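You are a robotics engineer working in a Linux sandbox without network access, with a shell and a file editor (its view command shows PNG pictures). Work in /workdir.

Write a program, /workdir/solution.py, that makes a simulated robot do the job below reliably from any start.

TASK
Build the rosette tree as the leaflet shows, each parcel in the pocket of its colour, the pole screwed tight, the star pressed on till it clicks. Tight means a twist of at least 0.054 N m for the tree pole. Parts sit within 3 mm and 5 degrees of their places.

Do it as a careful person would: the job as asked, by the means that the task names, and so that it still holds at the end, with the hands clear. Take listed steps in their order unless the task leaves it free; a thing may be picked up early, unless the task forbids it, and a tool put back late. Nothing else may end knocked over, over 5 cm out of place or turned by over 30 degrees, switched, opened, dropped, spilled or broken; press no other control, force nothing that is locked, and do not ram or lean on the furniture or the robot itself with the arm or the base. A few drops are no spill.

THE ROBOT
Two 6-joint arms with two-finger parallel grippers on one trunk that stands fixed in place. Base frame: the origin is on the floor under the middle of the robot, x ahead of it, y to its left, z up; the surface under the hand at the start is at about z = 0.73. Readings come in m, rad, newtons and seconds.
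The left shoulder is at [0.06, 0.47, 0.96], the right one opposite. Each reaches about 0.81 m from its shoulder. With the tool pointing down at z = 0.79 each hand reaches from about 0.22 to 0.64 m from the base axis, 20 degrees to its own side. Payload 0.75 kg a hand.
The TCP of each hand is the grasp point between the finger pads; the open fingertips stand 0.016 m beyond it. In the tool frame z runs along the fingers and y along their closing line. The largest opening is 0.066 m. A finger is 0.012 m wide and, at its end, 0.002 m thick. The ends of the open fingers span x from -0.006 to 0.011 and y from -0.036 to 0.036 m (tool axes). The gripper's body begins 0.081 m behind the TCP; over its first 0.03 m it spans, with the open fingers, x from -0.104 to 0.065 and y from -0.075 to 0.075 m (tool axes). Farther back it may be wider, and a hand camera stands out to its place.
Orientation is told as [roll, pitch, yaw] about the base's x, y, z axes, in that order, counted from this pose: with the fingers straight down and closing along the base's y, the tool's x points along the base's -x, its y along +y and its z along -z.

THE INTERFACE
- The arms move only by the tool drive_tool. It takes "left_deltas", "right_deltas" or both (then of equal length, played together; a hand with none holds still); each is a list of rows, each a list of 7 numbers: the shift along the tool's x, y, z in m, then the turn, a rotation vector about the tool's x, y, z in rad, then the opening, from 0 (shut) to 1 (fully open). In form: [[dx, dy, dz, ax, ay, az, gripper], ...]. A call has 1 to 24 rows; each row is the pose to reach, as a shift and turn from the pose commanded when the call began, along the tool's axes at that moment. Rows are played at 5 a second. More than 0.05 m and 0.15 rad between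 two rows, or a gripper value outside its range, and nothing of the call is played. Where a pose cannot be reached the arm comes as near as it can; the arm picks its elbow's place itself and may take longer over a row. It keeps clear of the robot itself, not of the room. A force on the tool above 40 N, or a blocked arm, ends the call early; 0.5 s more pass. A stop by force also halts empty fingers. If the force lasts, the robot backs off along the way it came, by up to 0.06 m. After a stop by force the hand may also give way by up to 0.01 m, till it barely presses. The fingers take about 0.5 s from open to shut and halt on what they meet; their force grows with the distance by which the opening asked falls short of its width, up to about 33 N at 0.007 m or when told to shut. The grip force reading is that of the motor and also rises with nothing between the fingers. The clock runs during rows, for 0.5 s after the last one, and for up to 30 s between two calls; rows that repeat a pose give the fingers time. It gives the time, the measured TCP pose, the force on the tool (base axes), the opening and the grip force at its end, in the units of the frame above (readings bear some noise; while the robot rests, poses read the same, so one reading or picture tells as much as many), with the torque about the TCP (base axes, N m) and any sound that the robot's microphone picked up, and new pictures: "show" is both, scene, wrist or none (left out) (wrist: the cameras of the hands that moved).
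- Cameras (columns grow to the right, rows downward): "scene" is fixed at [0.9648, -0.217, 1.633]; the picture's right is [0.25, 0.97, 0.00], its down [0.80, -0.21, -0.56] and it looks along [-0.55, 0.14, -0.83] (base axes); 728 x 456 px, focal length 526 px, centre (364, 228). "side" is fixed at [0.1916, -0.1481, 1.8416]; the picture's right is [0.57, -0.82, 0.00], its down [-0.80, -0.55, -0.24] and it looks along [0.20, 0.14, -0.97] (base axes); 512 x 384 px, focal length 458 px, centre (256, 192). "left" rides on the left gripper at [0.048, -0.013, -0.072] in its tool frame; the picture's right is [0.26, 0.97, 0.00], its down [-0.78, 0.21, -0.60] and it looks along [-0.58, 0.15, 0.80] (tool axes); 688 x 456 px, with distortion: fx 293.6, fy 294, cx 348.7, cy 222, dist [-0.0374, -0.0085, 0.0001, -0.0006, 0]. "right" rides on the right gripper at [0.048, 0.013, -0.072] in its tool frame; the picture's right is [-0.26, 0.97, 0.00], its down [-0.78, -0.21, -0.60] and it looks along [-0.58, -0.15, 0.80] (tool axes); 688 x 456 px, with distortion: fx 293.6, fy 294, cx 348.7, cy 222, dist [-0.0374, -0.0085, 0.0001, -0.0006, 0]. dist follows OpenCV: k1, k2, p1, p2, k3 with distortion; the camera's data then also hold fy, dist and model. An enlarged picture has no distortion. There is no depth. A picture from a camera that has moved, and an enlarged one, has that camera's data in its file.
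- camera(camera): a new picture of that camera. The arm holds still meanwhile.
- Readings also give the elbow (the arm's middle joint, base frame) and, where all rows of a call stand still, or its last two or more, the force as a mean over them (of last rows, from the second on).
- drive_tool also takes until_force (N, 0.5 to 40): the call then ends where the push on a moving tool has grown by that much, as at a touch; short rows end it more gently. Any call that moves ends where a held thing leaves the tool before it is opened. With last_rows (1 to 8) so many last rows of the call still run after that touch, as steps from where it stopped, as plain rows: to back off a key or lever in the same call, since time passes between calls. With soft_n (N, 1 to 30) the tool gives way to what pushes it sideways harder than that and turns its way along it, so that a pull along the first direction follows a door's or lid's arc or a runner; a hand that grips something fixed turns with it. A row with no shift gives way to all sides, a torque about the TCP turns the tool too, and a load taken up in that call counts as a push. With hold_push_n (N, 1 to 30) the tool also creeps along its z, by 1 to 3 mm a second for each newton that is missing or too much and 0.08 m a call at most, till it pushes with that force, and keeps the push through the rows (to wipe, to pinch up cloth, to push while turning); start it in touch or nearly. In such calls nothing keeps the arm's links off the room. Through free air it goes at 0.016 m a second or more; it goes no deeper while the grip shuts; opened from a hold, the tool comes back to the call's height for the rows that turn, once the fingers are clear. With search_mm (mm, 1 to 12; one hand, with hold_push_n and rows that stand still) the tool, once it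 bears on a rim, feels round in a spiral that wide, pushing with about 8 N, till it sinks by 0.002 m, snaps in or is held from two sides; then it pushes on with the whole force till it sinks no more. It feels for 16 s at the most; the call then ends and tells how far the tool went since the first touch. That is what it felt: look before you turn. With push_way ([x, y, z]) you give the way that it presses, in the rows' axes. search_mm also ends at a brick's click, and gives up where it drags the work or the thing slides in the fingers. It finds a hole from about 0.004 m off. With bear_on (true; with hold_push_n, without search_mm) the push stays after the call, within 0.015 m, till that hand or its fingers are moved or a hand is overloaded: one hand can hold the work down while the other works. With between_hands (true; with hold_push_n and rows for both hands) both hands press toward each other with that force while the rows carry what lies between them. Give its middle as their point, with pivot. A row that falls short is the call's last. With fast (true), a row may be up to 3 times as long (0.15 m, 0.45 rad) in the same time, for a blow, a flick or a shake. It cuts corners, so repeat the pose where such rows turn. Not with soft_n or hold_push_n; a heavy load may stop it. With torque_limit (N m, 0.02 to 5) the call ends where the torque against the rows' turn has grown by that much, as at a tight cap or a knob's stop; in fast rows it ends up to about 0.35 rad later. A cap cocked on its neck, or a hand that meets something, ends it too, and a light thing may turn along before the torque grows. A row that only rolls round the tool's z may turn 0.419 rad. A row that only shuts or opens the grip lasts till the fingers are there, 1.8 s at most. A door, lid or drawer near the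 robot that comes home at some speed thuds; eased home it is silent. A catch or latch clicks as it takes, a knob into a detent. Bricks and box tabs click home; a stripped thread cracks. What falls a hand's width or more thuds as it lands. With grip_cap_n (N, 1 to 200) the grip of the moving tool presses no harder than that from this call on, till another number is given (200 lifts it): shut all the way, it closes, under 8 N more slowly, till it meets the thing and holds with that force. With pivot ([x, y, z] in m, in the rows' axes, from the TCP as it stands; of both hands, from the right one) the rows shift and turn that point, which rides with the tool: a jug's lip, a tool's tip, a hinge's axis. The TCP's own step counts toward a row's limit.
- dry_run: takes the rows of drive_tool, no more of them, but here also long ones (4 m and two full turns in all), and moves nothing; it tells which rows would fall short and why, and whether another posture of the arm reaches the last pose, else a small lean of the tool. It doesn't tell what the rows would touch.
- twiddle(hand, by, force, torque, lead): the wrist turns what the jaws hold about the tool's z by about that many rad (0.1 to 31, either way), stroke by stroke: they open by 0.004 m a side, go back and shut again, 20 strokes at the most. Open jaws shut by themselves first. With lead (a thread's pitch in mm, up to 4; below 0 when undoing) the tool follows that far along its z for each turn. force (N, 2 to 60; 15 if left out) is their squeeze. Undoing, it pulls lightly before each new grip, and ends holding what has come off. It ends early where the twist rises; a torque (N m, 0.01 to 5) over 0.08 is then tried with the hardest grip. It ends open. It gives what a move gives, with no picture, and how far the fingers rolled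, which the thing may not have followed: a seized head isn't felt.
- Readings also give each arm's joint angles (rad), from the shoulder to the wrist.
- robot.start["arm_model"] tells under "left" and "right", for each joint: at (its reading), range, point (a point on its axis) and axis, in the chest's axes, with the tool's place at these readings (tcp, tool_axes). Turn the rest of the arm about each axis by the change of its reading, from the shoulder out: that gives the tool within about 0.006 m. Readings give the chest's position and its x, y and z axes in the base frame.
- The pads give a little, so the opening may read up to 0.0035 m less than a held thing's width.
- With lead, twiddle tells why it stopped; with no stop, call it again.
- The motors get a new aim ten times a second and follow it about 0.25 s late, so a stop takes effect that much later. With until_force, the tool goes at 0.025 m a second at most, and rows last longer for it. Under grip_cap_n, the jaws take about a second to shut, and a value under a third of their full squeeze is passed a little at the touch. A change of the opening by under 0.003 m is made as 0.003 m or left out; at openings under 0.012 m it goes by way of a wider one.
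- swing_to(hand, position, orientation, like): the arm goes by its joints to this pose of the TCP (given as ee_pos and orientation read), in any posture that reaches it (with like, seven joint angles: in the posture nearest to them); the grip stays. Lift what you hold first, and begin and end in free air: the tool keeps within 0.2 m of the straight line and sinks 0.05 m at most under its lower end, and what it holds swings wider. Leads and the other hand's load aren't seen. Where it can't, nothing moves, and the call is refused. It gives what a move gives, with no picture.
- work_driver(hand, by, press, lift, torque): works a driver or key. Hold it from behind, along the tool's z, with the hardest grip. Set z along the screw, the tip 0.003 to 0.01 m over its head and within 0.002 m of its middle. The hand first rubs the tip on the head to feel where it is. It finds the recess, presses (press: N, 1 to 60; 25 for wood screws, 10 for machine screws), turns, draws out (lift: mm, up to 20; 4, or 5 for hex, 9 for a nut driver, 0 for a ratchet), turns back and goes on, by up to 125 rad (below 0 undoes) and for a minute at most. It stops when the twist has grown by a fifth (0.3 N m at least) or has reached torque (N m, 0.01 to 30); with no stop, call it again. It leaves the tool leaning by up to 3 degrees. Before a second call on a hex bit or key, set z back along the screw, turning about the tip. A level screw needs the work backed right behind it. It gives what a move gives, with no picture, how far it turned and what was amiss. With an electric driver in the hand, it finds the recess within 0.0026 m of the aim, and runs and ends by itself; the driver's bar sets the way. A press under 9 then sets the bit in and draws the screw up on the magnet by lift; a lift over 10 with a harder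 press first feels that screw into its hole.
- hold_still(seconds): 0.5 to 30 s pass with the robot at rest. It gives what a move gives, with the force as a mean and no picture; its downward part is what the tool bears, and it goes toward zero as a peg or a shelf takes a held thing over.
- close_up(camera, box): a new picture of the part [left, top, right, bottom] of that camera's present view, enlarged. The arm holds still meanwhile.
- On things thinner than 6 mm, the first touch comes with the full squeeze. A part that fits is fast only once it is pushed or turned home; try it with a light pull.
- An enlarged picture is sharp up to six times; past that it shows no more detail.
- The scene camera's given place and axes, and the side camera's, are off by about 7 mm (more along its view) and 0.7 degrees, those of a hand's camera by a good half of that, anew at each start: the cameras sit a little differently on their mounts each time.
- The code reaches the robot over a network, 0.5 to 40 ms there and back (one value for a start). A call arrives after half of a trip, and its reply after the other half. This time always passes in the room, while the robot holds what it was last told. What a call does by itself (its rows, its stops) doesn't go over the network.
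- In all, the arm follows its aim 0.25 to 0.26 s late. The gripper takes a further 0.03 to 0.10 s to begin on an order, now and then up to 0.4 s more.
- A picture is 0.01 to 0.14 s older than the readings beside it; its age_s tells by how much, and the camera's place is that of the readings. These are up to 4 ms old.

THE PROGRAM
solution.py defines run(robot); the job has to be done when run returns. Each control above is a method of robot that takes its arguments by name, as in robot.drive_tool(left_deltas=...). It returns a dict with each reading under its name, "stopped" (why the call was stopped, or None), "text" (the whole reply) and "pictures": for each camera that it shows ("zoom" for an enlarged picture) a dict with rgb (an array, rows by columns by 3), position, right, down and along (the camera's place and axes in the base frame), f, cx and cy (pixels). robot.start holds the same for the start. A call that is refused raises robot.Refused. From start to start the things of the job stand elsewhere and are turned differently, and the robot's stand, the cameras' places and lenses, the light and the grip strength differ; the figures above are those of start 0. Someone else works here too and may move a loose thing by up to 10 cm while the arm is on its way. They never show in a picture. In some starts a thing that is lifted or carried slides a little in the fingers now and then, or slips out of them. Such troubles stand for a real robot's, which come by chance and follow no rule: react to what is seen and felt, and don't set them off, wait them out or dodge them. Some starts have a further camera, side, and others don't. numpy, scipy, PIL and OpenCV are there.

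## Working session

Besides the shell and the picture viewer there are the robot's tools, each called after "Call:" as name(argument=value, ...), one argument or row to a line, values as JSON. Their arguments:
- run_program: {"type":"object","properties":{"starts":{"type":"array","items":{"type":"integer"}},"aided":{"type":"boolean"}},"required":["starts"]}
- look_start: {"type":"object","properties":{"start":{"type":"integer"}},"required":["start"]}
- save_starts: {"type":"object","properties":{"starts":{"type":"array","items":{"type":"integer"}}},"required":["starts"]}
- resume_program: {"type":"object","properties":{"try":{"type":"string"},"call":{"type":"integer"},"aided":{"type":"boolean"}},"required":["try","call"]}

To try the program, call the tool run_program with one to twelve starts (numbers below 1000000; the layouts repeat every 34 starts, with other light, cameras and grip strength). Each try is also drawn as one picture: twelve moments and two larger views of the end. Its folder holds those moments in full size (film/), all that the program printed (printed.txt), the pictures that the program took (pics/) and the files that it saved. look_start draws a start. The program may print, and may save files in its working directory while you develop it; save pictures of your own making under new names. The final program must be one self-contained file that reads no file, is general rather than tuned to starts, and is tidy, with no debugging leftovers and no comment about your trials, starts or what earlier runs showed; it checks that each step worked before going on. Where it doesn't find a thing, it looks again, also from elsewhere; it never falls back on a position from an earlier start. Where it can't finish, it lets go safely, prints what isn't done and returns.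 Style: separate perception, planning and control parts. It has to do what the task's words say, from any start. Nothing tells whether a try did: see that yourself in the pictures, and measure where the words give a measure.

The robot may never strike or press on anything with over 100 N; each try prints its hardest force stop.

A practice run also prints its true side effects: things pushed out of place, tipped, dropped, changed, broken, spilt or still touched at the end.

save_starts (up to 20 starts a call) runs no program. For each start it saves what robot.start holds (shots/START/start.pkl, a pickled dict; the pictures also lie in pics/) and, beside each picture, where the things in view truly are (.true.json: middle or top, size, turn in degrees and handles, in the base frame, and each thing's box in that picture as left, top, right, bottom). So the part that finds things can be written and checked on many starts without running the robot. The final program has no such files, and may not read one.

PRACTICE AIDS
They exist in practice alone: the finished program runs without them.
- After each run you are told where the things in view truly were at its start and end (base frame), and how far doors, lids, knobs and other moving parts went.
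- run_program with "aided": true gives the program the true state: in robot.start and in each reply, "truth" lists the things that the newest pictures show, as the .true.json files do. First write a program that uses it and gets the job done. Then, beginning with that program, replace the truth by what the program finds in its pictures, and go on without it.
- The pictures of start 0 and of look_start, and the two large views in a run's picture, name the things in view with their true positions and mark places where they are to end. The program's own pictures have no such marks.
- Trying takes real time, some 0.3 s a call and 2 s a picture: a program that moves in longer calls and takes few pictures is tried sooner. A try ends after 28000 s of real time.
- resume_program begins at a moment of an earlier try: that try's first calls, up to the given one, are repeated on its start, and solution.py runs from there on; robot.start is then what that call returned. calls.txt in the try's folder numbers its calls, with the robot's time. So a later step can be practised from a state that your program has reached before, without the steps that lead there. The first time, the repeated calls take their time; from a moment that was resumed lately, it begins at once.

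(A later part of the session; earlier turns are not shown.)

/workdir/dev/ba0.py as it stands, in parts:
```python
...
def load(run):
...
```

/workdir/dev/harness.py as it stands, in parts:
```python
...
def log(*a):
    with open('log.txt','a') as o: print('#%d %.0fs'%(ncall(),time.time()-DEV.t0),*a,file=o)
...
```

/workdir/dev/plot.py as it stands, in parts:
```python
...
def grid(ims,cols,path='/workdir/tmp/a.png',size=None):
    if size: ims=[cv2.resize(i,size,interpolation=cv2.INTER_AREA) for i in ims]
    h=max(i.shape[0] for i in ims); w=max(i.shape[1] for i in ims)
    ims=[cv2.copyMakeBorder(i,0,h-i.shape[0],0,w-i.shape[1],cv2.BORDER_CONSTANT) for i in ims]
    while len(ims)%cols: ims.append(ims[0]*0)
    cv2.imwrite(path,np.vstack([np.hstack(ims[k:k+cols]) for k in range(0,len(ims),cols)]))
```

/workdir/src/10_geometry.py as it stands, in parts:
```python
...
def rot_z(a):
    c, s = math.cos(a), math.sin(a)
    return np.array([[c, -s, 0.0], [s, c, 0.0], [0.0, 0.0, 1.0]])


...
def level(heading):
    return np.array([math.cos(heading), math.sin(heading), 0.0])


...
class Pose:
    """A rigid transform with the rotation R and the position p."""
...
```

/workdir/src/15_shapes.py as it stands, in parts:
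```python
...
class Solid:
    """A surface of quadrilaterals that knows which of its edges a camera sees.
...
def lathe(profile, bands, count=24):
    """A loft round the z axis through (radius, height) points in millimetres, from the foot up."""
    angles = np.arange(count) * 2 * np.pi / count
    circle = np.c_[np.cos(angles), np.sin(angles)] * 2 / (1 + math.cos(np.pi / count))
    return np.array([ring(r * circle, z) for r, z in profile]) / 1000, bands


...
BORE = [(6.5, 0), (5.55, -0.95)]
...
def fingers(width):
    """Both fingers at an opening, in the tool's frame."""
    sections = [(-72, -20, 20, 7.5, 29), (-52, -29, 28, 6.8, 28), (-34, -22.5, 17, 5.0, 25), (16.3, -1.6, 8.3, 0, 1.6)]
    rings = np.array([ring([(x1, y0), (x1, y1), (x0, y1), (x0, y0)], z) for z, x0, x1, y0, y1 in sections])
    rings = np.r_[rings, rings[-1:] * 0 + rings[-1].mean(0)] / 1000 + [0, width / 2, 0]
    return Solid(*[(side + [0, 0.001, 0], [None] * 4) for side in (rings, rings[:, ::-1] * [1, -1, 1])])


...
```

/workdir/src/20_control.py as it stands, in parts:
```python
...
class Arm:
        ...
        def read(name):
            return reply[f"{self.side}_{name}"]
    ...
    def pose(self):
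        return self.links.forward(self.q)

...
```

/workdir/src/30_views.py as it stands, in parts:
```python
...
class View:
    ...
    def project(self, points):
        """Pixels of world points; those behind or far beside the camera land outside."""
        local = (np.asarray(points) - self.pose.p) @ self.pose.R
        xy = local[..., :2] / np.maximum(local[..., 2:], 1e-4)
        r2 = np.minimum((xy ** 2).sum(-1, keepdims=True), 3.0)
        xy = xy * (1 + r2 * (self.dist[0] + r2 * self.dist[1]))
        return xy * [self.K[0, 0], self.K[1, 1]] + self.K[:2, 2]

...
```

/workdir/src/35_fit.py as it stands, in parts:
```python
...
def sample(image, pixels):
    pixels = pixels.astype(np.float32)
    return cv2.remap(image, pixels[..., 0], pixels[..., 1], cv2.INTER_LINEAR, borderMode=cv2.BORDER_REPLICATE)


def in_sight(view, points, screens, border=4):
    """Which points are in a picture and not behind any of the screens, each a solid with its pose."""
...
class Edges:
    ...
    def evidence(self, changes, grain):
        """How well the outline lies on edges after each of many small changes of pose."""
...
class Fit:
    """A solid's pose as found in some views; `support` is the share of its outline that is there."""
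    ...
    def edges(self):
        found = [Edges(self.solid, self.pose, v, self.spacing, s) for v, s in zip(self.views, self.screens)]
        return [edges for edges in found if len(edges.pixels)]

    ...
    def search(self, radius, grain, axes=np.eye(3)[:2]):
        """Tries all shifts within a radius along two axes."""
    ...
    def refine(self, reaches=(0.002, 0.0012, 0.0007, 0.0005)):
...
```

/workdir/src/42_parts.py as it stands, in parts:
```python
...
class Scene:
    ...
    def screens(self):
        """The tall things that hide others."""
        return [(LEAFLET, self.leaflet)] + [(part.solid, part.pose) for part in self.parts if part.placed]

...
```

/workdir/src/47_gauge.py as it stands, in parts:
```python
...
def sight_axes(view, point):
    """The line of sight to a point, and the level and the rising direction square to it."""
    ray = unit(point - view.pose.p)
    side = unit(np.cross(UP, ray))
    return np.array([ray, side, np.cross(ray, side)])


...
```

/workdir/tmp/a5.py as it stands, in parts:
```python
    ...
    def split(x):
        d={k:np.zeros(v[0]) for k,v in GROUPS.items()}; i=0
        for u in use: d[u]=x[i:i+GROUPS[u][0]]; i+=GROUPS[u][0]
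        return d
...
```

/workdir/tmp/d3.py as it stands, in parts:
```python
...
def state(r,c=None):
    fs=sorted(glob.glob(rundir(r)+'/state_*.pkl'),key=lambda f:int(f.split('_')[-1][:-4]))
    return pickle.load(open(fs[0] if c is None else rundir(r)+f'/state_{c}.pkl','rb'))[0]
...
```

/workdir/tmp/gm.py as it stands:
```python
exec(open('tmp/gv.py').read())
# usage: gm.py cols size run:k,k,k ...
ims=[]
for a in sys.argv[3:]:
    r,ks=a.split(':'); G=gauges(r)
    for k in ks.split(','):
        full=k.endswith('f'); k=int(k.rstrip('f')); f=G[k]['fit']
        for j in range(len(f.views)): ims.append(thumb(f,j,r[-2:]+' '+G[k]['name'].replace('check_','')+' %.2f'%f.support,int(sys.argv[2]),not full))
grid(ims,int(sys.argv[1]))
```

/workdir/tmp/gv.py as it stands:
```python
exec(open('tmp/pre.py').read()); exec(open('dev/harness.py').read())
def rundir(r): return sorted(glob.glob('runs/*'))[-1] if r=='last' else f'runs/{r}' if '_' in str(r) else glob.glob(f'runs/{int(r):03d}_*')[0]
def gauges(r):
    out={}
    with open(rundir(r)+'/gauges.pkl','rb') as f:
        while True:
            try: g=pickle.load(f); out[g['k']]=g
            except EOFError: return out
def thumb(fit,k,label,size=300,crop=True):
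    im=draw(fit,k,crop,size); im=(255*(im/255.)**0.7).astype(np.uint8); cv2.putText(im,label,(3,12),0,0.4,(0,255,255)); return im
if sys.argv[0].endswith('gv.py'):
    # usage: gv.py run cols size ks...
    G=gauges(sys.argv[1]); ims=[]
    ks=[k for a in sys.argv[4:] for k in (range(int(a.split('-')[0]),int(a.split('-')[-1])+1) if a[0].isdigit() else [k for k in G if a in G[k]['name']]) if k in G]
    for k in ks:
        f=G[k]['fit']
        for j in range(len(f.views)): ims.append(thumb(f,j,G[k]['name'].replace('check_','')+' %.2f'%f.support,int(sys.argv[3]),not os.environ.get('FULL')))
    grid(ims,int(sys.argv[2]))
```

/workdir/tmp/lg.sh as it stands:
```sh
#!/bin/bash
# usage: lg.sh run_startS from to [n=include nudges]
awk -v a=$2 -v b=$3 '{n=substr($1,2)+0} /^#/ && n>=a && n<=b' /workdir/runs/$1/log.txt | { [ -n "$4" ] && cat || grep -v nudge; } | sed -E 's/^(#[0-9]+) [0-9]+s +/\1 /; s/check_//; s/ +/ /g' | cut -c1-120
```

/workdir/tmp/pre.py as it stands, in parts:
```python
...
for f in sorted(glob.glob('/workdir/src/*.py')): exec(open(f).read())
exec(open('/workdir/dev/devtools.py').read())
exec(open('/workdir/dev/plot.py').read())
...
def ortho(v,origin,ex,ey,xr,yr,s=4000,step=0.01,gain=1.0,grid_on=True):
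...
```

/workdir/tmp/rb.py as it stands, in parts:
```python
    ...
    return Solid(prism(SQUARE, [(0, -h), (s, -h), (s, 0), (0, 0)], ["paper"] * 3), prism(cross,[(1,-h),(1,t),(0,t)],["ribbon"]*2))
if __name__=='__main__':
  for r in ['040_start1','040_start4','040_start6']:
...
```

```bash
cd /workdir && tmp/lg.sh 042_start7 625 1385 | grep -vE "ERRAND|RECOVER|grip|lying.* n2|DELIVER" | sed -E 's/ sup//; s/ d / /' | cut -c1-80 | awk 'NR<=110'
```

```text
#628 g81 held BEAD n1 0.94 [0.1 0.3 0.1] [0.1 -0.3 0.0]
#639 g82 hovering BEAD n2 0.43 [0.2 3.9 0.8] [2.5 -0.0 0.0]
#639 g83 hovering POLE_TOP n2 0.62 [1.8 0.9 1.1] [0.0 0.0 -0.0]
#649 g84 held BEAD n1 0.91 [-0.0 -0.1 0.1] [-2.4 0.0 -0.0]
#649 TROUBLE the red bead does not go onto the pole
#655 g85 held BEAD n1 0.93 [0.1 0.4 0.1] [-0.1 0.1 0.0]
#665 g86 hovering BEAD n2 0.63 [1.1 0.6 1.2] [-3.1 -2.2 -0.2]
#665 g87 hovering POLE_TOP n2 0.65 [0.4 3.6 0.5] [-0.0 0.0 0.0]
#676 g88 held BEAD n1 0.83 [-0.0 -0.3 0.2] [2.7 2.1 0.0]
#682 g89 lying BEAD n1 0.85 [0.9 -0.2 3.1] [-1.0 -0.2 0.9]
#682 TROUBLE the red bead does not sit in its place
#698 g91 lying ROSETTE n1 0.41 [2.1 -0.2 -0.4] [0.1 0.2 8.9]
#713 g93 held ROSETTE n1 0.59 [-0.0 -0.0 0.3] [0.1 1.6 0.2]
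#718 g94 held ROSETTE n1 0.72 [-0.7 0.1 -0.2] [0.0 -2.1 0.0]
#730 g95 hovering ROSETTE n2 0.44 [1.7 0.1 -1.4] [0.5 -0.1 0.4]
#730 g96 hovering POLE_TOP n2 0.66 [1.5 0.3 -0.6] [-0.0 0.0 -0.0]
#741 g97 held ROSETTE n1 0.60 [0.0 0.3 2.4] [-0.4 0.9 -0.0]
#747 g98 lying ROSETTE n1 0.73 [1.1 -1.0 1.9] [-0.4 -0.3 -0.3]
#755 g99 lying BEAD n1 0.85 [-2.2 -1.0 1.4] [0.1 -0.0 -1.1]
#769 g101 held BEAD n1 0.95 [-0.0 -0.0 -0.7] [0.1 0.1 -0.0]
#773 g102 held BEAD n1 0.92 [0.0 0.1 0.2] [0.0 0.4 0.0]
#785 g103 hovering BEAD n2 0.60 [-3.0 2.8 2.2] [-2.5 0.7 0.2]
#785 g104 hovering POLE_TOP n2 0.59 [1.5 0.9 0.7] [0.0 0.0 0.0]
#798 g105 held BEAD n1 0.85 [0.0 -0.2 0.8] [2.0 6.4 0.1]
#798 TROUBLE the red bead does not go onto the pole
#804 g106 held BEAD n1 0.92 [0.0 0.0 -0.3] [0.5 -0.1 -0.0]
#813 g107 hovering BEAD n2 0.69 [1.2 1.6 0.4] [-3.2 -1.0 0.1]
#813 g108 hovering POLE_TOP n2 0.76 [-2.9 3.1 2.1] [0.0 0.0 0.0]
#823 g109 held BEAD n1 0.89 [-0.0 -0.4 0.2] [2.8 1.0 -0.0]
#829 g110 lying BEAD n1 0.77 [2.2 0.3 1.4] [-0.4 -1.3 -0.5]
#836 g111 lying ROSETTE n1 0.65 [-1.4 1.1 1.4] [0.0 -0.1 3.0]
#852 g113 held ROSETTE n1 0.78 [0.2 -0.4 -0.2] [-0.2 0.6 -0.0]
#857 g114 held ROSETTE n1 0.74 [0.2 1.0 0.1] [0.0 0.0 -0.0]
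#869 g115 hovering ROSETTE n2 0.60 [1.6 -1.1 -0.1] [2.4 3.3 -0.0]
#869 g116 hovering POLE_TOP n2 0.79 [1.5 0.6 0.5] [0.0 0.0 0.0]
#879 g117 held ROSETTE n1 0.91 [-0.1 -0.3 1.5] [-2.0 1.9 -0.0]
#879 TROUBLE the large green rosette does not go onto the pole
#885 g118 held ROSETTE n1 0.71 [-0.0 -0.0 -0.4] [-0.1 -0.4 0.0]
#897 g119 hovering ROSETTE n2 0.27 [1.2 -1.3 0.1] [0.6 0.1 0.1]
#897 TROUBLE the large green rosette does not sit well in the hand
#902 g120 held ROSETTE n1 0.71 [0.0 0.1 -0.2] [-0.1 -0.3 -0.0]
#914 g121 hovering ROSETTE n2 0.20 [5.7 5.0 -11.1] [0.4 -1.8 0.0]
#914 TROUBLE the large green rosette does not sit well in the hand
#919 g122 held ROSETTE n1 0.74 [-0.0 -0.1 0.5] [0.0 -0.1 -0.0]
#931 g123 hovering ROSETTE n2 0.69 [-1.6 14.7 3.4] [-2.4 3.9 0.0]
#931 g124 hovering POLE_TOP n2 0.80 [1.4 -1.0 -0.3] [0.0 0.0 -0.0]
#941 g125 held ROSETTE n1 0.55 [0.1 0.6 0.9] [2.3 0.3 -0.0]
#941 TROUBLE the large green rosette does not go onto the pole
#949 g126 held ROSETTE n1 0.75 [-0.0 -0.2 -1.1] [0.5 2.9 -0.1]
#958 g127 lying ROSETTE n1 0.58 [-2.3 -0.1 0.4] [0.0 -0.0 3.2]
#964 g128 lying ROSETTE n1 0.62 [-0.6 0.6 0.6] [-0.0 -0.1 1.5]
#979 g130 held ROSETTE n1 0.67 [-0.0 -0.1 -0.3] [1.5 3.2 -0.1]
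#986 g131 held ROSETTE n1 0.65 [-0.0 -0.0 -0.3] [0.8 -0.2 0.0]
#987 TROUBLE the left arm finds no place to look from
#990 g132 held ROSETTE n1 0.60 [0.0 0.2 0.3] [0.2 -0.2 -0.0]
#999 g133 hovering ROSETTE n2 0.64 [1.5 -2.9 0.2] [-0.1 -1.1 0.1]
#999 g134 hovering POLE_TOP n2 0.73 [-1.6 10.5 3.0] [-0.0 0.0 0.0]
#1008 g135 held ROSETTE n1 0.62 [-0.0 -0.3 -0.2] [0.8 0.7 -0.0]
#1014 g136 lying ROSETTE n1 0.78 [0.3 -0.1 2.1] [-3.8 -1.3 -0.0]
#1021 g137 lying BEAD n1 0.82 [-1.2 0.3 0.8] [-0.0 -0.0 -1.5]
#1035 g139 held BEAD n1 0.93 [0.2 -0.3 -0.3] [0.3 -0.4 -0.1]
#1041 g140 held BEAD n1 0.92 [0.1 0.5 0.4] [-0.0 0.3 0.0]
#1051 g141 hovering BEAD n2 0.56 [0.6 0.1 0.2] [0.5 -0.5 0.1]
#1051 g142 hovering POLE_TOP n2 0.75 [0.9 1.2 0.7] [-0.0 0.0 0.0]
#1064 g143 held BEAD n1 0.93 [-0.0 -0.1 -0.1] [-0.3 0.7 -0.0]
#1070 g144 lying BEAD n1 0.77 [-0.5 0.5 1.9] [-0.4 0.0 -1.1]
#1077 g145 lying ROSETTE n1 0.58 [0.2 0.3 0.8] [0.0 -0.0 -1.1]
#1091 g147 held ROSETTE n1 0.73 [2.0 0.4 -1.7] [-0.6 26.0 -0.2]
#1098 g148 held ROSETTE n1 0.65 [0.8 -0.7 0.4] [1.3 0.7 -0.0]
#1107 g149 hovering ROSETTE n2 0.78 [0.1 -1.1 -0.6] [21.9 -12.9 0.8]
#1107 g150 hovering POLE_TOP n2 0.62 [0.8 0.3 0.5] [0.0 0.0 0.0]
#1107 TROUBLE the medium cream rosette has tipped in the hand
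#1115 g151 held ROSETTE n1 0.59 [0.1 0.5 0.2] [-2.1 1.5 -0.1]
#1126 g152 hovering ROSETTE n2 0.83 [1.0 -0.0 0.3] [-0.2 2.3 0.0]
#1126 g153 hovering POLE_TOP n2 0.84 [0.8 0.2 -0.5] [0.0 0.0 0.0]
#1139 g154 held ROSETTE n1 0.63 [-0.8 -0.0 -0.0] [-0.2 -6.6 -0.0]
#1145 g155 lying ROSETTE n1 0.69 [0.9 -0.6 0.7] [-0.2 -0.6 0.7]
#1152 g156 lying BEAD n1 0.78 [-0.5 1.2 0.9] [-0.0 -0.0 -2.2]
#1166 g158 held BEAD n1 0.91 [-0.0 -0.3 0.0] [0.2 -0.5 -0.0]
#1172 g159 held BEAD n1 0.91 [0.3 -0.3 0.1] [0.0 0.2 0.0]
#1181 g160 hovering BEAD n2 0.61 [1.5 0.4 1.3] [-3.4 0.3 -0.1]
#1181 g161 hovering POLE_TOP n2 0.88 [0.7 -0.1 0.4] [0.0 0.0 -0.0]
#1194 g162 held BEAD n1 0.88 [-0.0 -0.0 -0.2] [3.2 -0.7 0.1]
#1200 g163 lying BEAD n1 0.81 [-0.2 -0.9 2.8] [0.0 -0.0 -0.5]
#1206 g164 lying ROSETTE n1 0.56 [0.4 -0.1 1.0] [0.6 -0.4 -2.0]
#1220 g166 held ROSETTE n1 0.58 [2.0 0.8 -2.7] [3.7 21.5 3.7]
#1224 g167 held ROSETTE n1 0.63 [-0.5 -1.0 1.9] [5.8 -19.4 0.1]
#1232 g168 hovering ROSETTE n2 0.83 [-0.9 -1.0 -0.4] [0.8 -2.9 -0.3]
#1232 g169 hovering POLE_TOP n2 0.87 [1.5 -0.4 1.4] [0.0 0.0 0.0]
#1232 TROUBLE the small green rosette has tipped in the hand
#1240 g170 held ROSETTE n1 0.75 [0.1 0.5 0.7] [-0.4 0.6 -0.0]
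#1251 g171 hovering ROSETTE n2 0.91 [-1.0 0.3 0.8] [0.6 2.6 -0.1]
#1251 g172 hovering POLE_TOP n2 0.83 [-0.9 -0.1 -0.4] [0.0 0.0 -0.0]
#1264 g173 held ROSETTE n1 0.71 [-0.9 -0.3 0.5] [0.9 -5.3 0.0]
#1270 g174 lying ROSETTE n1 0.75 [-0.8 -0.7 1.4] [-0.1 -0.8 0.6]
#1277 g175 lying BEAD n1 0.82 [-1.9 -1.3 1.6] [0.0 0.0 0.5]
#1292 g177 held BEAD n1 0.94 [0.1 -0.0 0.5] [0.4 0.0 0.0]
#1296 g178 held BEAD n1 0.86 [0.1 0.2 0.1] [0.0 0.2 0.0]
#1305 g179 hovering BEAD n2 0.49 [1.7 1.7 0.8] [-2.1 -4.3 0.0]
#1305 g180 hovering POLE_TOP n2 0.63 [-1.2 1.6 1.0] [0.0 0.0 0.0]
#1314 g181 held BEAD n1 0.75 [0.0 -0.1 0.4] [1.7 4.3 0.0]
#1320 g182 lying BEAD n1 0.77 [2.5 0.1 2.0] [-0.2 -1.1 0.3]
#1327 g183 lying ROSETTE n1 0.62 [-0.9 0.2 1.3] [0.0 -0.0 -0.6]
#1341 g185 held ROSETTE n1 0.59 [0.6 -0.0 1.6] [-7.5 12.6 -0.0]
#1345 g186 held ROSETTE n1 0.67 [0.0 0.2 0.1] [0.2 0.2 0.0]
#1357 g187 hovering ROSETTE n2 0.38 [-1.6 14.2 3.3] [-0.2 5.2 -0.0]
#1357 g188 hovering POLE_TOP n2 0.79 [2.0 0.2 0.6] [0.0 0.0 -0.0]
#1370 g189 held ROSETTE n1 0.50 [0.0 0.0 3.3] [0.1 2.8 0.1]
#1370 TROUBLE the little cream rosette does not go onto the pole
#1372 TROUBLE the little cream rosette is not in the hand
```

```bash
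cd /workdir && python3 tmp/gm.py 6 300 042_start7:82f,95f,103f,115f,119f,123f,149f,168f,187f 042_start9:$(grep "hovering ROSETTE" runs/042_start9/log.txt | awk '{printf "%sf,", substr($3,2)}' | cut -d, -f2-4)
```

```text
(no output)
```

View /workdir/tmp/a.png

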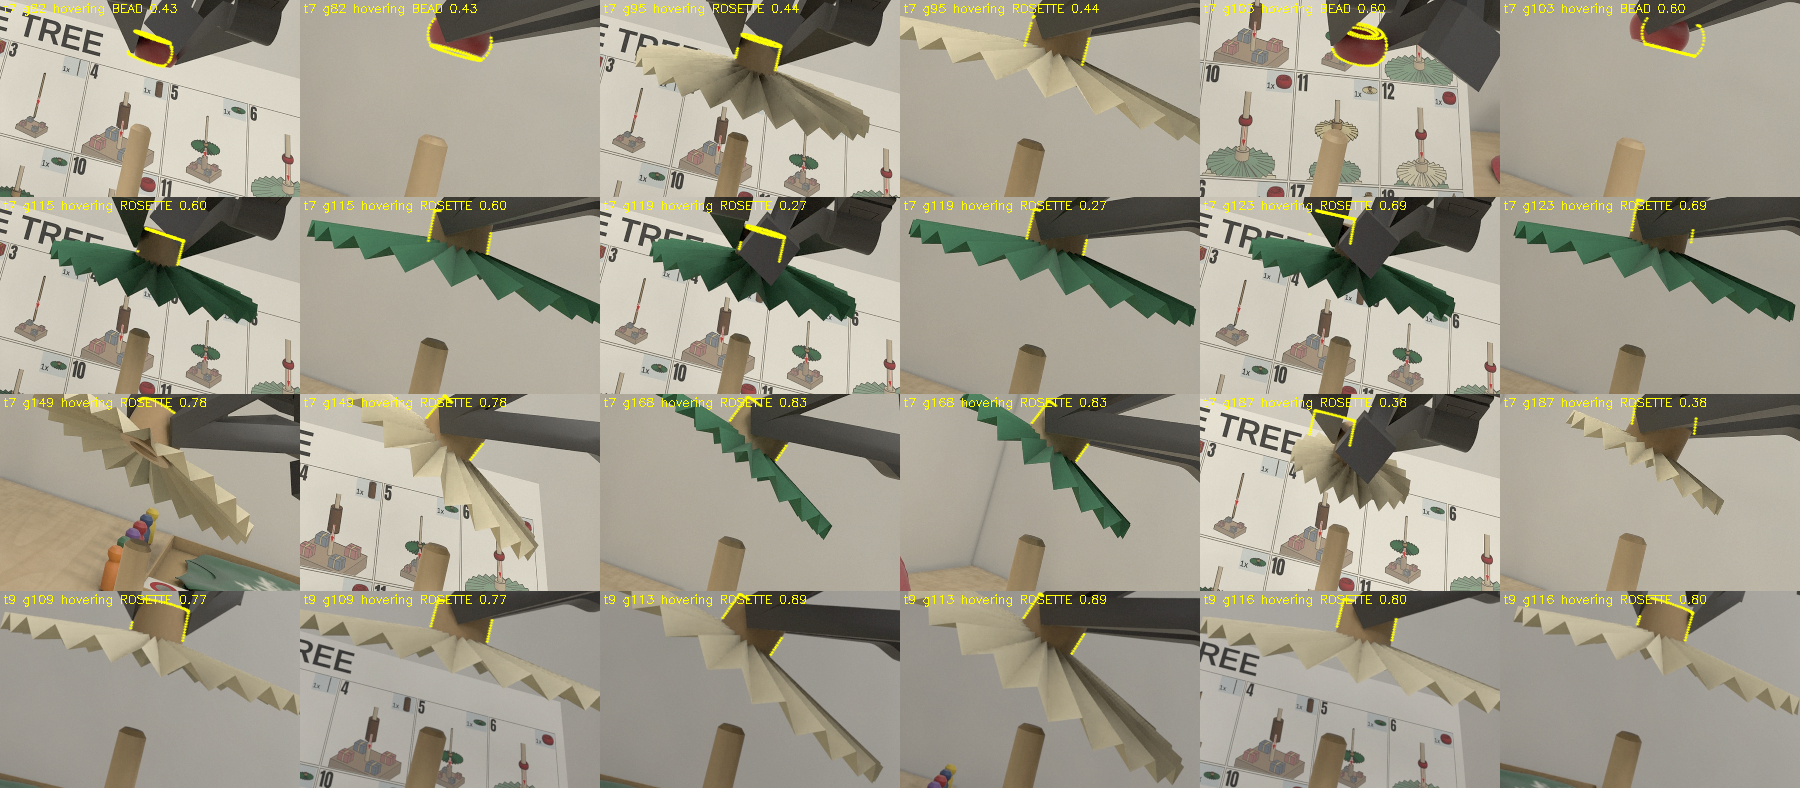

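```bash
cd /workdir && cat dev/plot.py | head -20; cat > tmp/r1.py <<'P'
exec(open('tmp/d3.py').read())
r='042_start6'; b=state(r); V=pickle.load(open(sorted(glob.glob(rundir(r)+'/survey_*.pkl'),key=lambda f:int(f.split('_')[-1][:-4]))[0],'rb'))
ims=[]
for p in b.scene.parts:
    if p.kind=='rosette':
        c=p.centre
        def merit(v):
            d=c-v.pose.p; pts=c+p.radius*np.array([level(a) for a in range(7)])
            return in_sight(v,pts,[(fingers(v.width),v.tool)]).all()*(-d[2]/np.linalg.norm(d))**3/np.linalg.norm(d)
        v=max(V,key=merit); R=p.radius*1.15
        im=ortho(v,c,[1,0,0],[0,1,0],(-R,R),(-R,R),s=200/R,grid_on=False); ims.append(im[:400,:400])
grid(ims,4)
P
python3 tmp/r1.py
```

```text
import cv2,numpy as np
COL=[(200,0,0),(0,0,220),(0,150,0),(0,140,200),(150,0,150),(100,100,100)]
def plot(series,w=750,h=240,title=''):
    im=np.full((h,w,3),255,np.uint8)
    series=[(np.arange(len(s)),np.array(s,float)) if not isinstance(s,tuple) else (np.array(s[0],float),np.array(s[1],float)) for s in series]
    x0=min(s[0].min() for s in series);x1=max(s[0].max() for s in series);y0=min(np.nanmin(s[1]) for s in series);y1=max(np.nanmax(s[1]) for s in series)+1e-12
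    X=lambda x:(50+(x-x0)/(x1-x0+1e-12)*(w-60)); Y=lambda y:(h-15-(y-y0)/(y1-y0)*(h-30))
    for v in np.linspace(y0,y1,5): cv2.line(im,(50,int(Y(v))),(w,int(Y(v))),(225,)*3); cv2.putText(im,'%.4g'%v,(0,int(Y(v))+4),0,0.38,(0,0,0))
    for v in np.linspace(x0,x1,6): cv2.putText(im,'%.4g'%v,(int(X(v))-15,h-2),0,0.38,(0,0,0))
    for k,(x,y) in enumerate(series):
        ok=np.isfinite(y); P=np.c_[X(x[ok]),Y(y[ok])].astype(np.int32); cv2.polylines(im,[P],False,COL[k%6],1,cv2.LINE_AA)
        for p in P: cv2.circle(im,tuple(p.tolist()),1,COL[k%6],-1)
    cv2.putText(im,title,(60,12),0,0.45,(0,0,0)); return im
def grid(ims,cols,path='/workdir/tmp/a.png',size=None):
    if size: ims=[cv2.resize(i,size,interpolation=cv2.INTER_AREA) for i in ims]
    h=max(i.shape[0] for i in ims); w=max(i.shape[1] for i in ims)
    ims=[cv2.copyMakeBorder(i,0,h-i.shape[0],0,w-i.shape[1],cv2.BORDER_CONSTANT) for i in ims]
    while len(ims)%cols: ims.append(ims[0]*0)
    cv2.imwrite(path,np.vstack([np.hstack(ims[k:k+cols]) for k in range(0,len(ims),cols)]))
```

View /workdir/tmp/a.png

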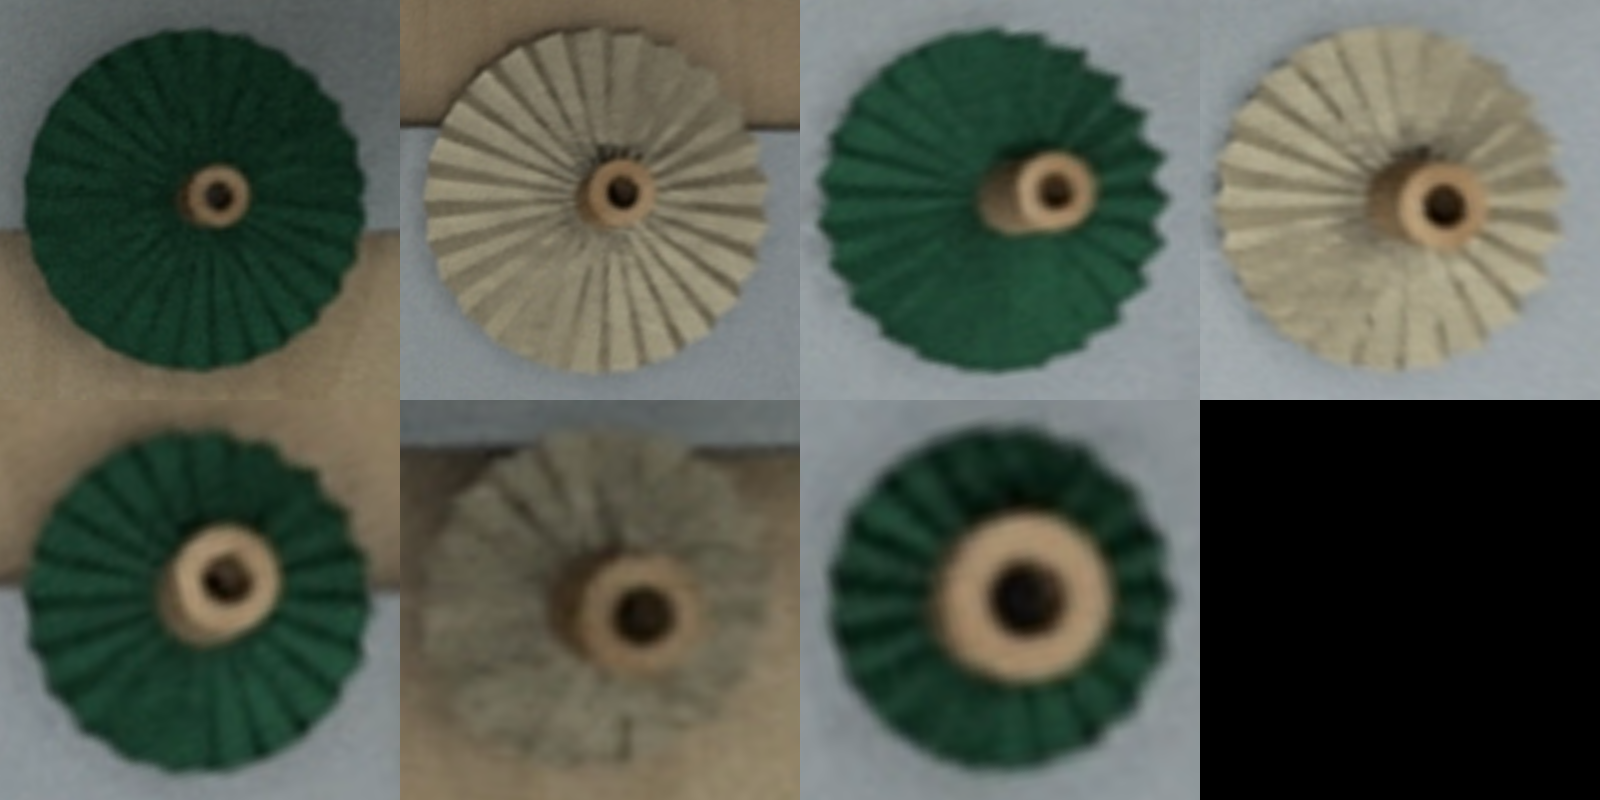

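```bash
cd /workdir && cat > tmp/r2.py <<'P'
exec(open('tmp/d3.py').read())
acc={}
for r in ['042_start6','042_start1','042_start7','042_start9']:
  b=state(r); V=pickle.load(open(sorted(glob.glob(rundir(r)+'/survey_*.pkl'),key=lambda f:int(f.split('_')[-1][:-4]))[0],'rb'))
  for p in b.scene.parts:
    if p.kind=='rosette' and p.pose:
        c=p.centre
        def merit(v):
            d=c-v.pose.p; pts=c+p.radius*np.array([level(a) for a in range(7)])
            return in_sight(v,pts,[(fingers(v.width),v.tool)]).all()*(-d[2]/np.linalg.norm(d))**3/np.linalg.norm(d)
        for v in sorted(V,key=merit)[-3:]:
            a=np.arange(720)*np.pi/360; rr=np.linspace(0.65,0.9,8)*p.radius
            P=c+rr[:,None,None]*np.c_[np.cos(a),np.sin(a),0*a]
            g=np.log(sample(v.rgb.astype(np.float32),v.project(P))+6).mean((0,2))
            g=g-cv2.GaussianBlur(np.r_[g,g,g][None],(0,0),20)[0,720:1440]
            ac=np.array([g@np.roll(g,k) for k in range(70)])/(g@g); acc[p.name]=acc.get(p.name,0)+ac
for n,ac in acc.items():
    k=18+ac[18:55].argmax(); d=0.5*(ac[k+1]-ac[k-1])/(2*ac[k]-ac[k+1]-ac[k-1]); print(n,720/(k+d))
P
python3 tmp/r2.py; sed -n '/def draw/,/return/p' tmp/pre.py; python3 - <<'P'
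exec(open('/workdir/tmp/gv.py').read().split("if sys.argv")[0].replace("'tmp/","'/workdir/tmp/").replace("'dev/","'/workdir/dev/"))
import os; os.chdir('/workdir')
G=gauges('042_start7')
ims=[cv2.cvtColor(G[k]['fit'].views[j].rgb,cv2.COLOR_RGB2BGR) for k,j in [(149,0),(115,1),(187,1),(147,0)]]
grid(ims,2)
P
```

```text
giant green rosette 26.992291842709005
huge cream rosette 26.48827469128613
large green rosette 23.71250685804905
medium cream rosette 22.96594705522302
small green rosette 20.74391347768111
little cream rosette 19.74114143323407
tiny green rosette 17.596653569340283
def draw(fit,k=0,crop=True,size=460,col=(0,255,255),im=None):
    v=fit.views[k]; e=Edges(fit.solid,fit.pose,v,fit.spacing,fit.screens[k]); im=np.ascontiguousarray(v.rgb[...,::-1])
    lo,hi=(np.maximum(e.pixels.min(0)-25,0).astype(int),np.minimum(e.pixels.max(0)+25,v.size).astype(int)) if crop and len(e.pixels) else (np.zeros(2,int),np.array(v.size))
    s=size/max(hi-lo); im=cv2.resize(im[lo[1]:hi[1],lo[0]:hi[0]],None,fx=s,fy=s,interpolation=cv2.INTER_CUBIC)
    for p in (e.pixels-lo+0.5)*s-0.5: cv2.circle(im,tuple((p*16).astype(int).tolist()),12,col,-1,cv2.LINE_AA,4)
    return np.ascontiguousarray(im[::-1,::-1])
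```

View /workdir/tmp/a.png

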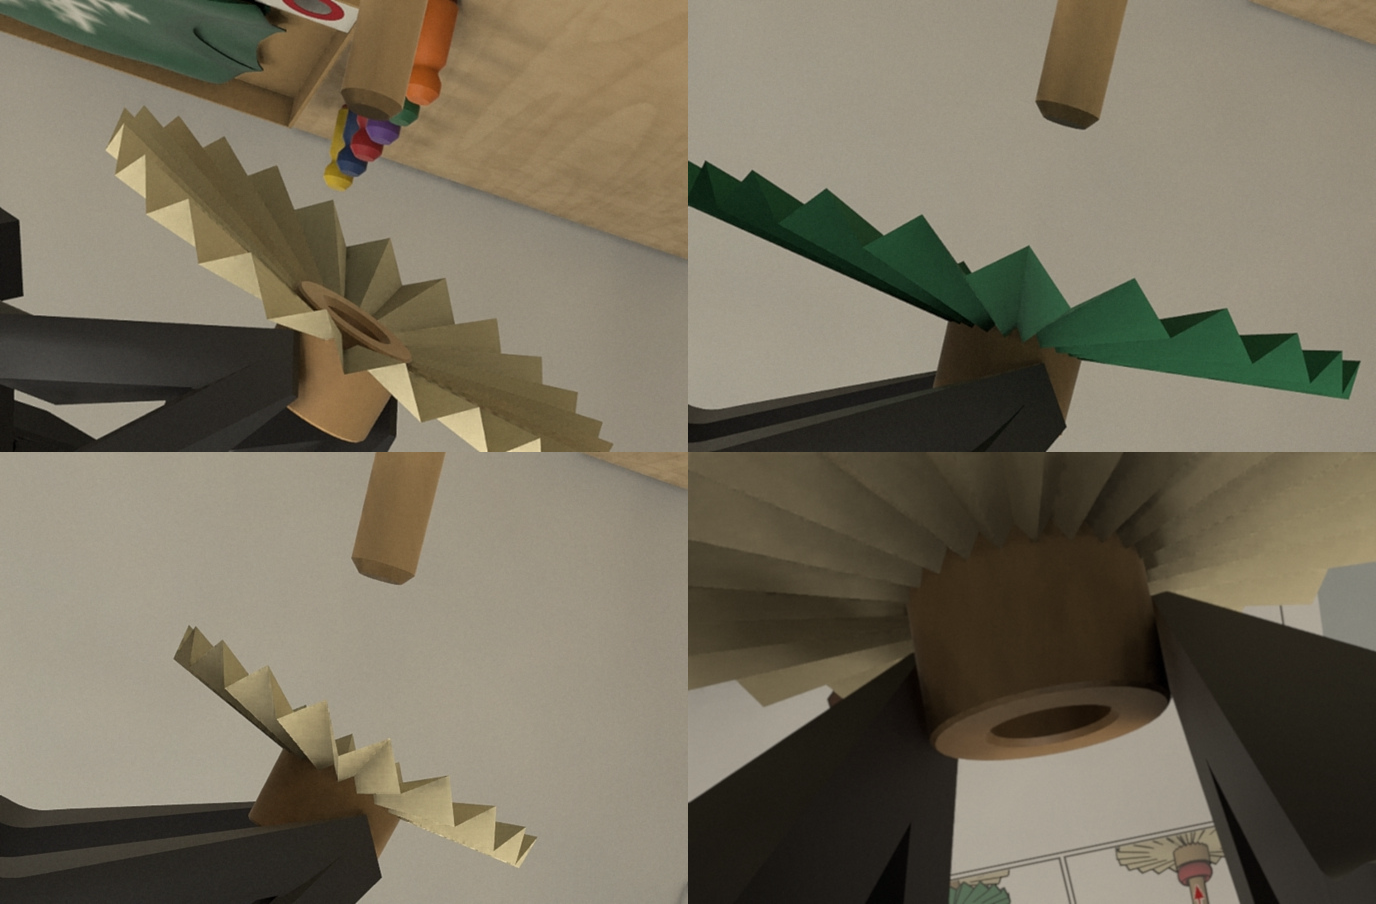

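```bash
cd /workdir && python3 - <<'P'
import json,glob
seen={}
for f in glob.glob('shots/*/pics/*.true.json')+glob.glob('shots/*/*.true.json'):
    d=json.load(open(f))
    for t in (d if isinstance(d,list) else d.get('things',[])):
        if 'rosette' in t['name']: seen.setdefault(t['name'],[]).append(t)
for n,v in seen.items(): print(n,len(v),sorted({tuple(t['size']) for t in v})[:3], v[0].get('middle'))
P
cat > tmp/r3.py <<'P'
exec(open('tmp/gv.py').read())
cv2.setNumThreads(1)
def pleated(radius,foot,N,amp,apex,squash=1.0,inner_amp=None):
    a=np.arange(2*N)*np.pi/N; c=np.c_[np.cos(a),np.sin(a)]; hi=np.arange(2*N)%2
    rim=np.c_[radius*c,-foot+amp*hi]; t=9/radius
    inner=rim*t+np.array([0,0,apex])*(1-t)
    rings,bands=lathe([(5.55,-14),(6.5,-15),(11,-15),(11,0)]+BORE+[(5.55,-14)],["wood"]*6)
    rings[:,:,1]*=squash
    return Solid((rings,bands),(np.array([inner,rim,inner])/1000,["card"]*2))
NAMES=["giant","huge","large","medium","small","little","tiny"]
def cases(kinds=('hovering','held','lying')):
    out=[]
    for r in ['042_start6','042_start7','042_start9']:
        G=gauges(r); rank=None
        for l in open(rundir(r)+'/log.txt'):
            w=l.split()
            if len(w)>3 and w[2] in('ERRAND','DELIVER') and w[3] in NAMES: rank=NAMES.index(w[3])
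            if len(w)>4 and w[4]=='ROSETTE' and w[3].replace('check_','') in kinds: out.append((r,int(w[2][1:]),rank,G[int(w[2][1:])]))
    return out
if __name__=='__main__' and sys.argv[0].endswith('r3.py'):
  C=[c for c in cases(('hovering',)) if c[3]['fit'].support>0.58 and c[1]!=123]
  ims=[]
  for r,k,rank,g in C:
    f=g['fit']; v=f.views[1]; best=[]
    for N in range(int(27-1.55*rank)-1,int(27-1.55*rank)+3):
        S=pleated(68-7.2*rank,24-0.6*rank,N,8-0.5*rank,-11.5)
        fs=[Fit(S,[v],f.pose@Pose(rot_z(a*2*np.pi/N)),[0.003]*3+[0.05,0.05,0.1],0.002,f.screens[1]).search(0.003,0.001,sight_axes(v,f.pose.p)[1:]).refine((0.003,0.002,0.0012,0.0007,0.0005)) for a in np.arange(4)/4]
        best.append((max(fs,key=lambda x:x.support),N))
    print(r[-2:],k,rank,[(N,round(x.support,2)) for x,N in best],flush=True)
    x,N=max(best,key=lambda t:t[0].support); ims.append(thumb(x,0,f'{k} r{rank} N{N} {x.support:.2f}',450,False))
  grid(ims[:12],4)
P
OMP_NUM_THREADS=1 python3 tmp/r3.py
```

```text
giant green rosette 80 [(0.136, 0.129, 0.024)] None
huge cream rosette 80 [(0.122, 0.116, 0.024)] None
large green rosette 80 [(0.107, 0.102, 0.023)] None
medium cream rosette 80 [(0.093, 0.088, 0.022)] None
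small green rosette 80 [(0.078, 0.075, 0.021)] None
little cream rosette 80 [(0.064, 0.061, 0.021)] None
t6 82 0 [(26, np.float64(0.3)), (27, np.float64(0.32)), (28, np.float64(0.31)), (29, np.float64(0.3))]
t7 74 0 [(26, np.float64(0.22)), (27, np.float64(0.23)), (28, np.float64(0.22)), (29, np.float64(0.22))]
t7 115 2 [(22, np.float64(0.29)), (23, np.float64(0.27)), (24, np.float64(0.28)), (25, np.float64(0.29))]
t7 133 2 [(22, np.float64(0.25)), (23, np.float64(0.26)), (24, np.float64(0.28)), (25, np.float64(0.32))]
t7 149 3 [(21, np.float64(0.39)), (22, np.float64(0.38)), (23, np.float64(0.36)), (24, np.float64(0.37))]
t7 152 3 [(21, np.float64(0.32)), (22, np.float64(0.36)), (23, np.float64(0.37)), (24, np.float64(0.36))]
t7 168 4 [(19, np.float64(0.37)), (20, np.float64(0.52)), (21, np.float64(0.57)), (22, np.float64(0.53))]
t7 171 4 [(19, np.float64(0.41)), (20, np.float64(0.47)), (21, np.float64(0.57)), (22, np.float64(0.47))]
t9 75 0 [(26, np.float64(0.24)), (27, np.float64(0.26)), (28, np.float64(0.26)), (29, np.float64(0.24))]
t9 109 1 [(24, np.float64(0.22)), (25, np.float64(0.27)), (26, np.float64(0.35)), (27, np.float64(0.3))]
t9 113 1 [(24, np.float64(0.27)), (25, np.float64(0.24)), (26, np.float64(0.26)), (27, np.float64(0.25))]
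t9 116 1 [(24, np.float64(0.24)), (25, np.float64(0.25)), (26, np.float64(0.23)), (27, np.float64(0.26))]
```

View /workdir/tmp/a.png

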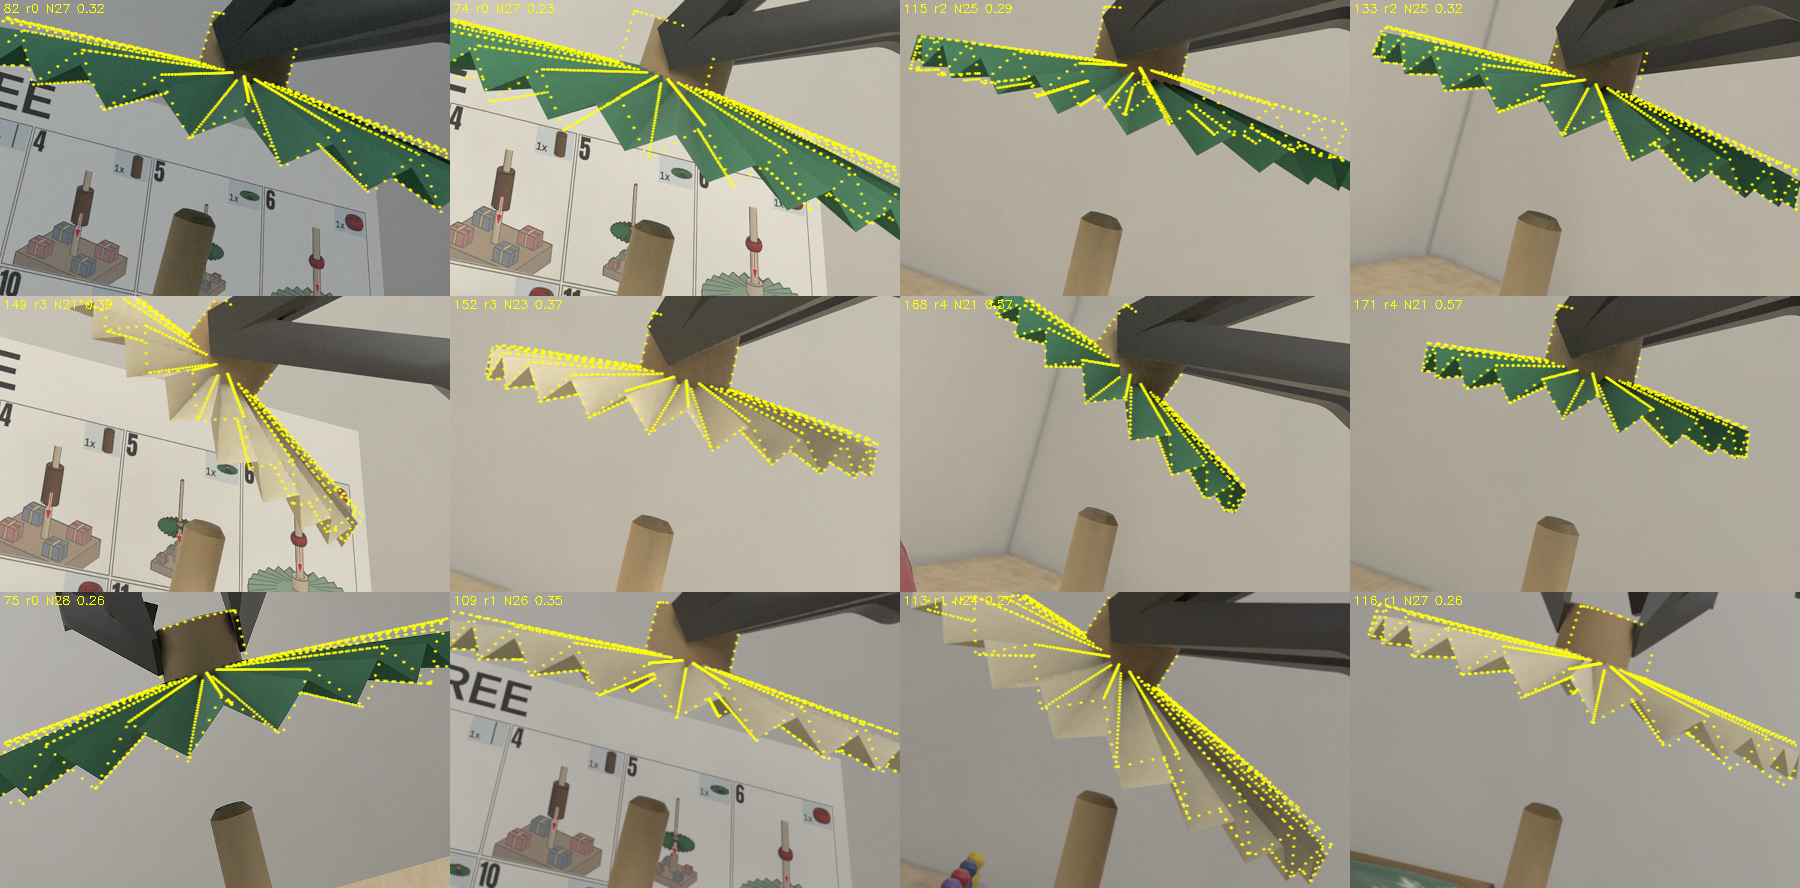

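```bash
cd /workdir && cat > tmp/r4.py <<'P'
exec(open('tmp/r3.py').read())
NS=[27,26,24,23,21,20,18]
def pl(rank,x):
    radius=68-7.2*rank+x[0]; N=NS[rank]
    a=np.arange(2*N)*np.pi/N; c=np.c_[np.cos(a),np.sin(a)]; hi=np.arange(2*N)%2
    rim=np.c_[radius*c,-(24-0.6*rank)+x[1]+x[2]*hi]
    inner=np.c_[10*c,x[3]+x[4]*hi]
    rings,bands=lathe([(5.55,-14),(6.5,-15),(11,-15),(11,0)]+BORE+[(5.55,-14)],["wood"]*6)
    return Solid((rings,bands),(np.array([inner,rim,inner])/1000,["card"]*2))
if sys.argv[0].endswith('r4.py'):
  C=[c for c in cases(('hovering',)) if c[3]['fit'].support>0.58 and c[1] not in(123,74,113,149)]
  ims=[]
  for r,k,rank,g in C:
    f=g['fit']; v=f.views[1]; x=np.array([0,0,6,-13.5,1.5]); N=NS[rank]; S=pl(rank,x); sp=[0.003]*3+[0.05,0.05,0.1]
    fs=[Fit(S,[v],f.pose@Pose(rot_z(a*2*np.pi/N)),sp,0.002,f.screens[1]).search(0.003,0.001,sight_axes(v,f.pose.p)[1:]).refine((0.003,0.002,0.0012,0.0007,0.0005)) for a in np.arange(6)/6]
    best=max(fs,key=lambda x:x.support)
    def score(F): return sum(e.evidence(np.zeros((1,6)),0.0002)[0] for e in F.edges())/sum(e.weights.sum() for e in F.edges())
    bs=score(best)
    for step in (0.8,0.4,0.4,0.2):
        for i in (2,1,3,4,0):
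            for s in (-step,step):
                y=x.copy(); y[i]+=s; F=Fit(pl(rank,y),[v],best.pose,sp,0.002,f.screens[1]).refine((0.0012,0.0006))
                if score(F)>bs: x,best,bs=y,F,score(F); break
    print(r[-2:],k,rank,x,round(best.support,2),flush=True); ims.append(thumb(best,0,f'{k} r{rank} {best.support:.2f}',450,False))
  grid(ims[:12],4)
P
OMP_NUM_THREADS=1 python3 tmp/r4.py
```

```text
t6 82 0 [ -0.4  -0.4   5.4 -13.9   2.3] 0.71
t7 115 2 [ -0.8   1.2   5.4 -12.3   1.7] 0.68
t7 133 2 [ -0.4  -1.4   5.2 -13.9   0.7] 0.39
t7 152 3 [  0.2   0.4   5.6 -13.5   1.9] 0.69
t7 168 4 [ -0.6   0.4   5.4 -13.5   1.5] 0.73
t7 171 4 [  0.    0.    5.6 -13.5   1.5] 0.69
t9 75 0 [ -0.2  -1.6   6.  -14.9   2.3] 0.76
t9 109 1 [ -0.4   0.8   5.2 -12.7   1.9] 0.71
t9 116 1 [ -1.2   0.    5.  -13.3   1.5] 0.42
```

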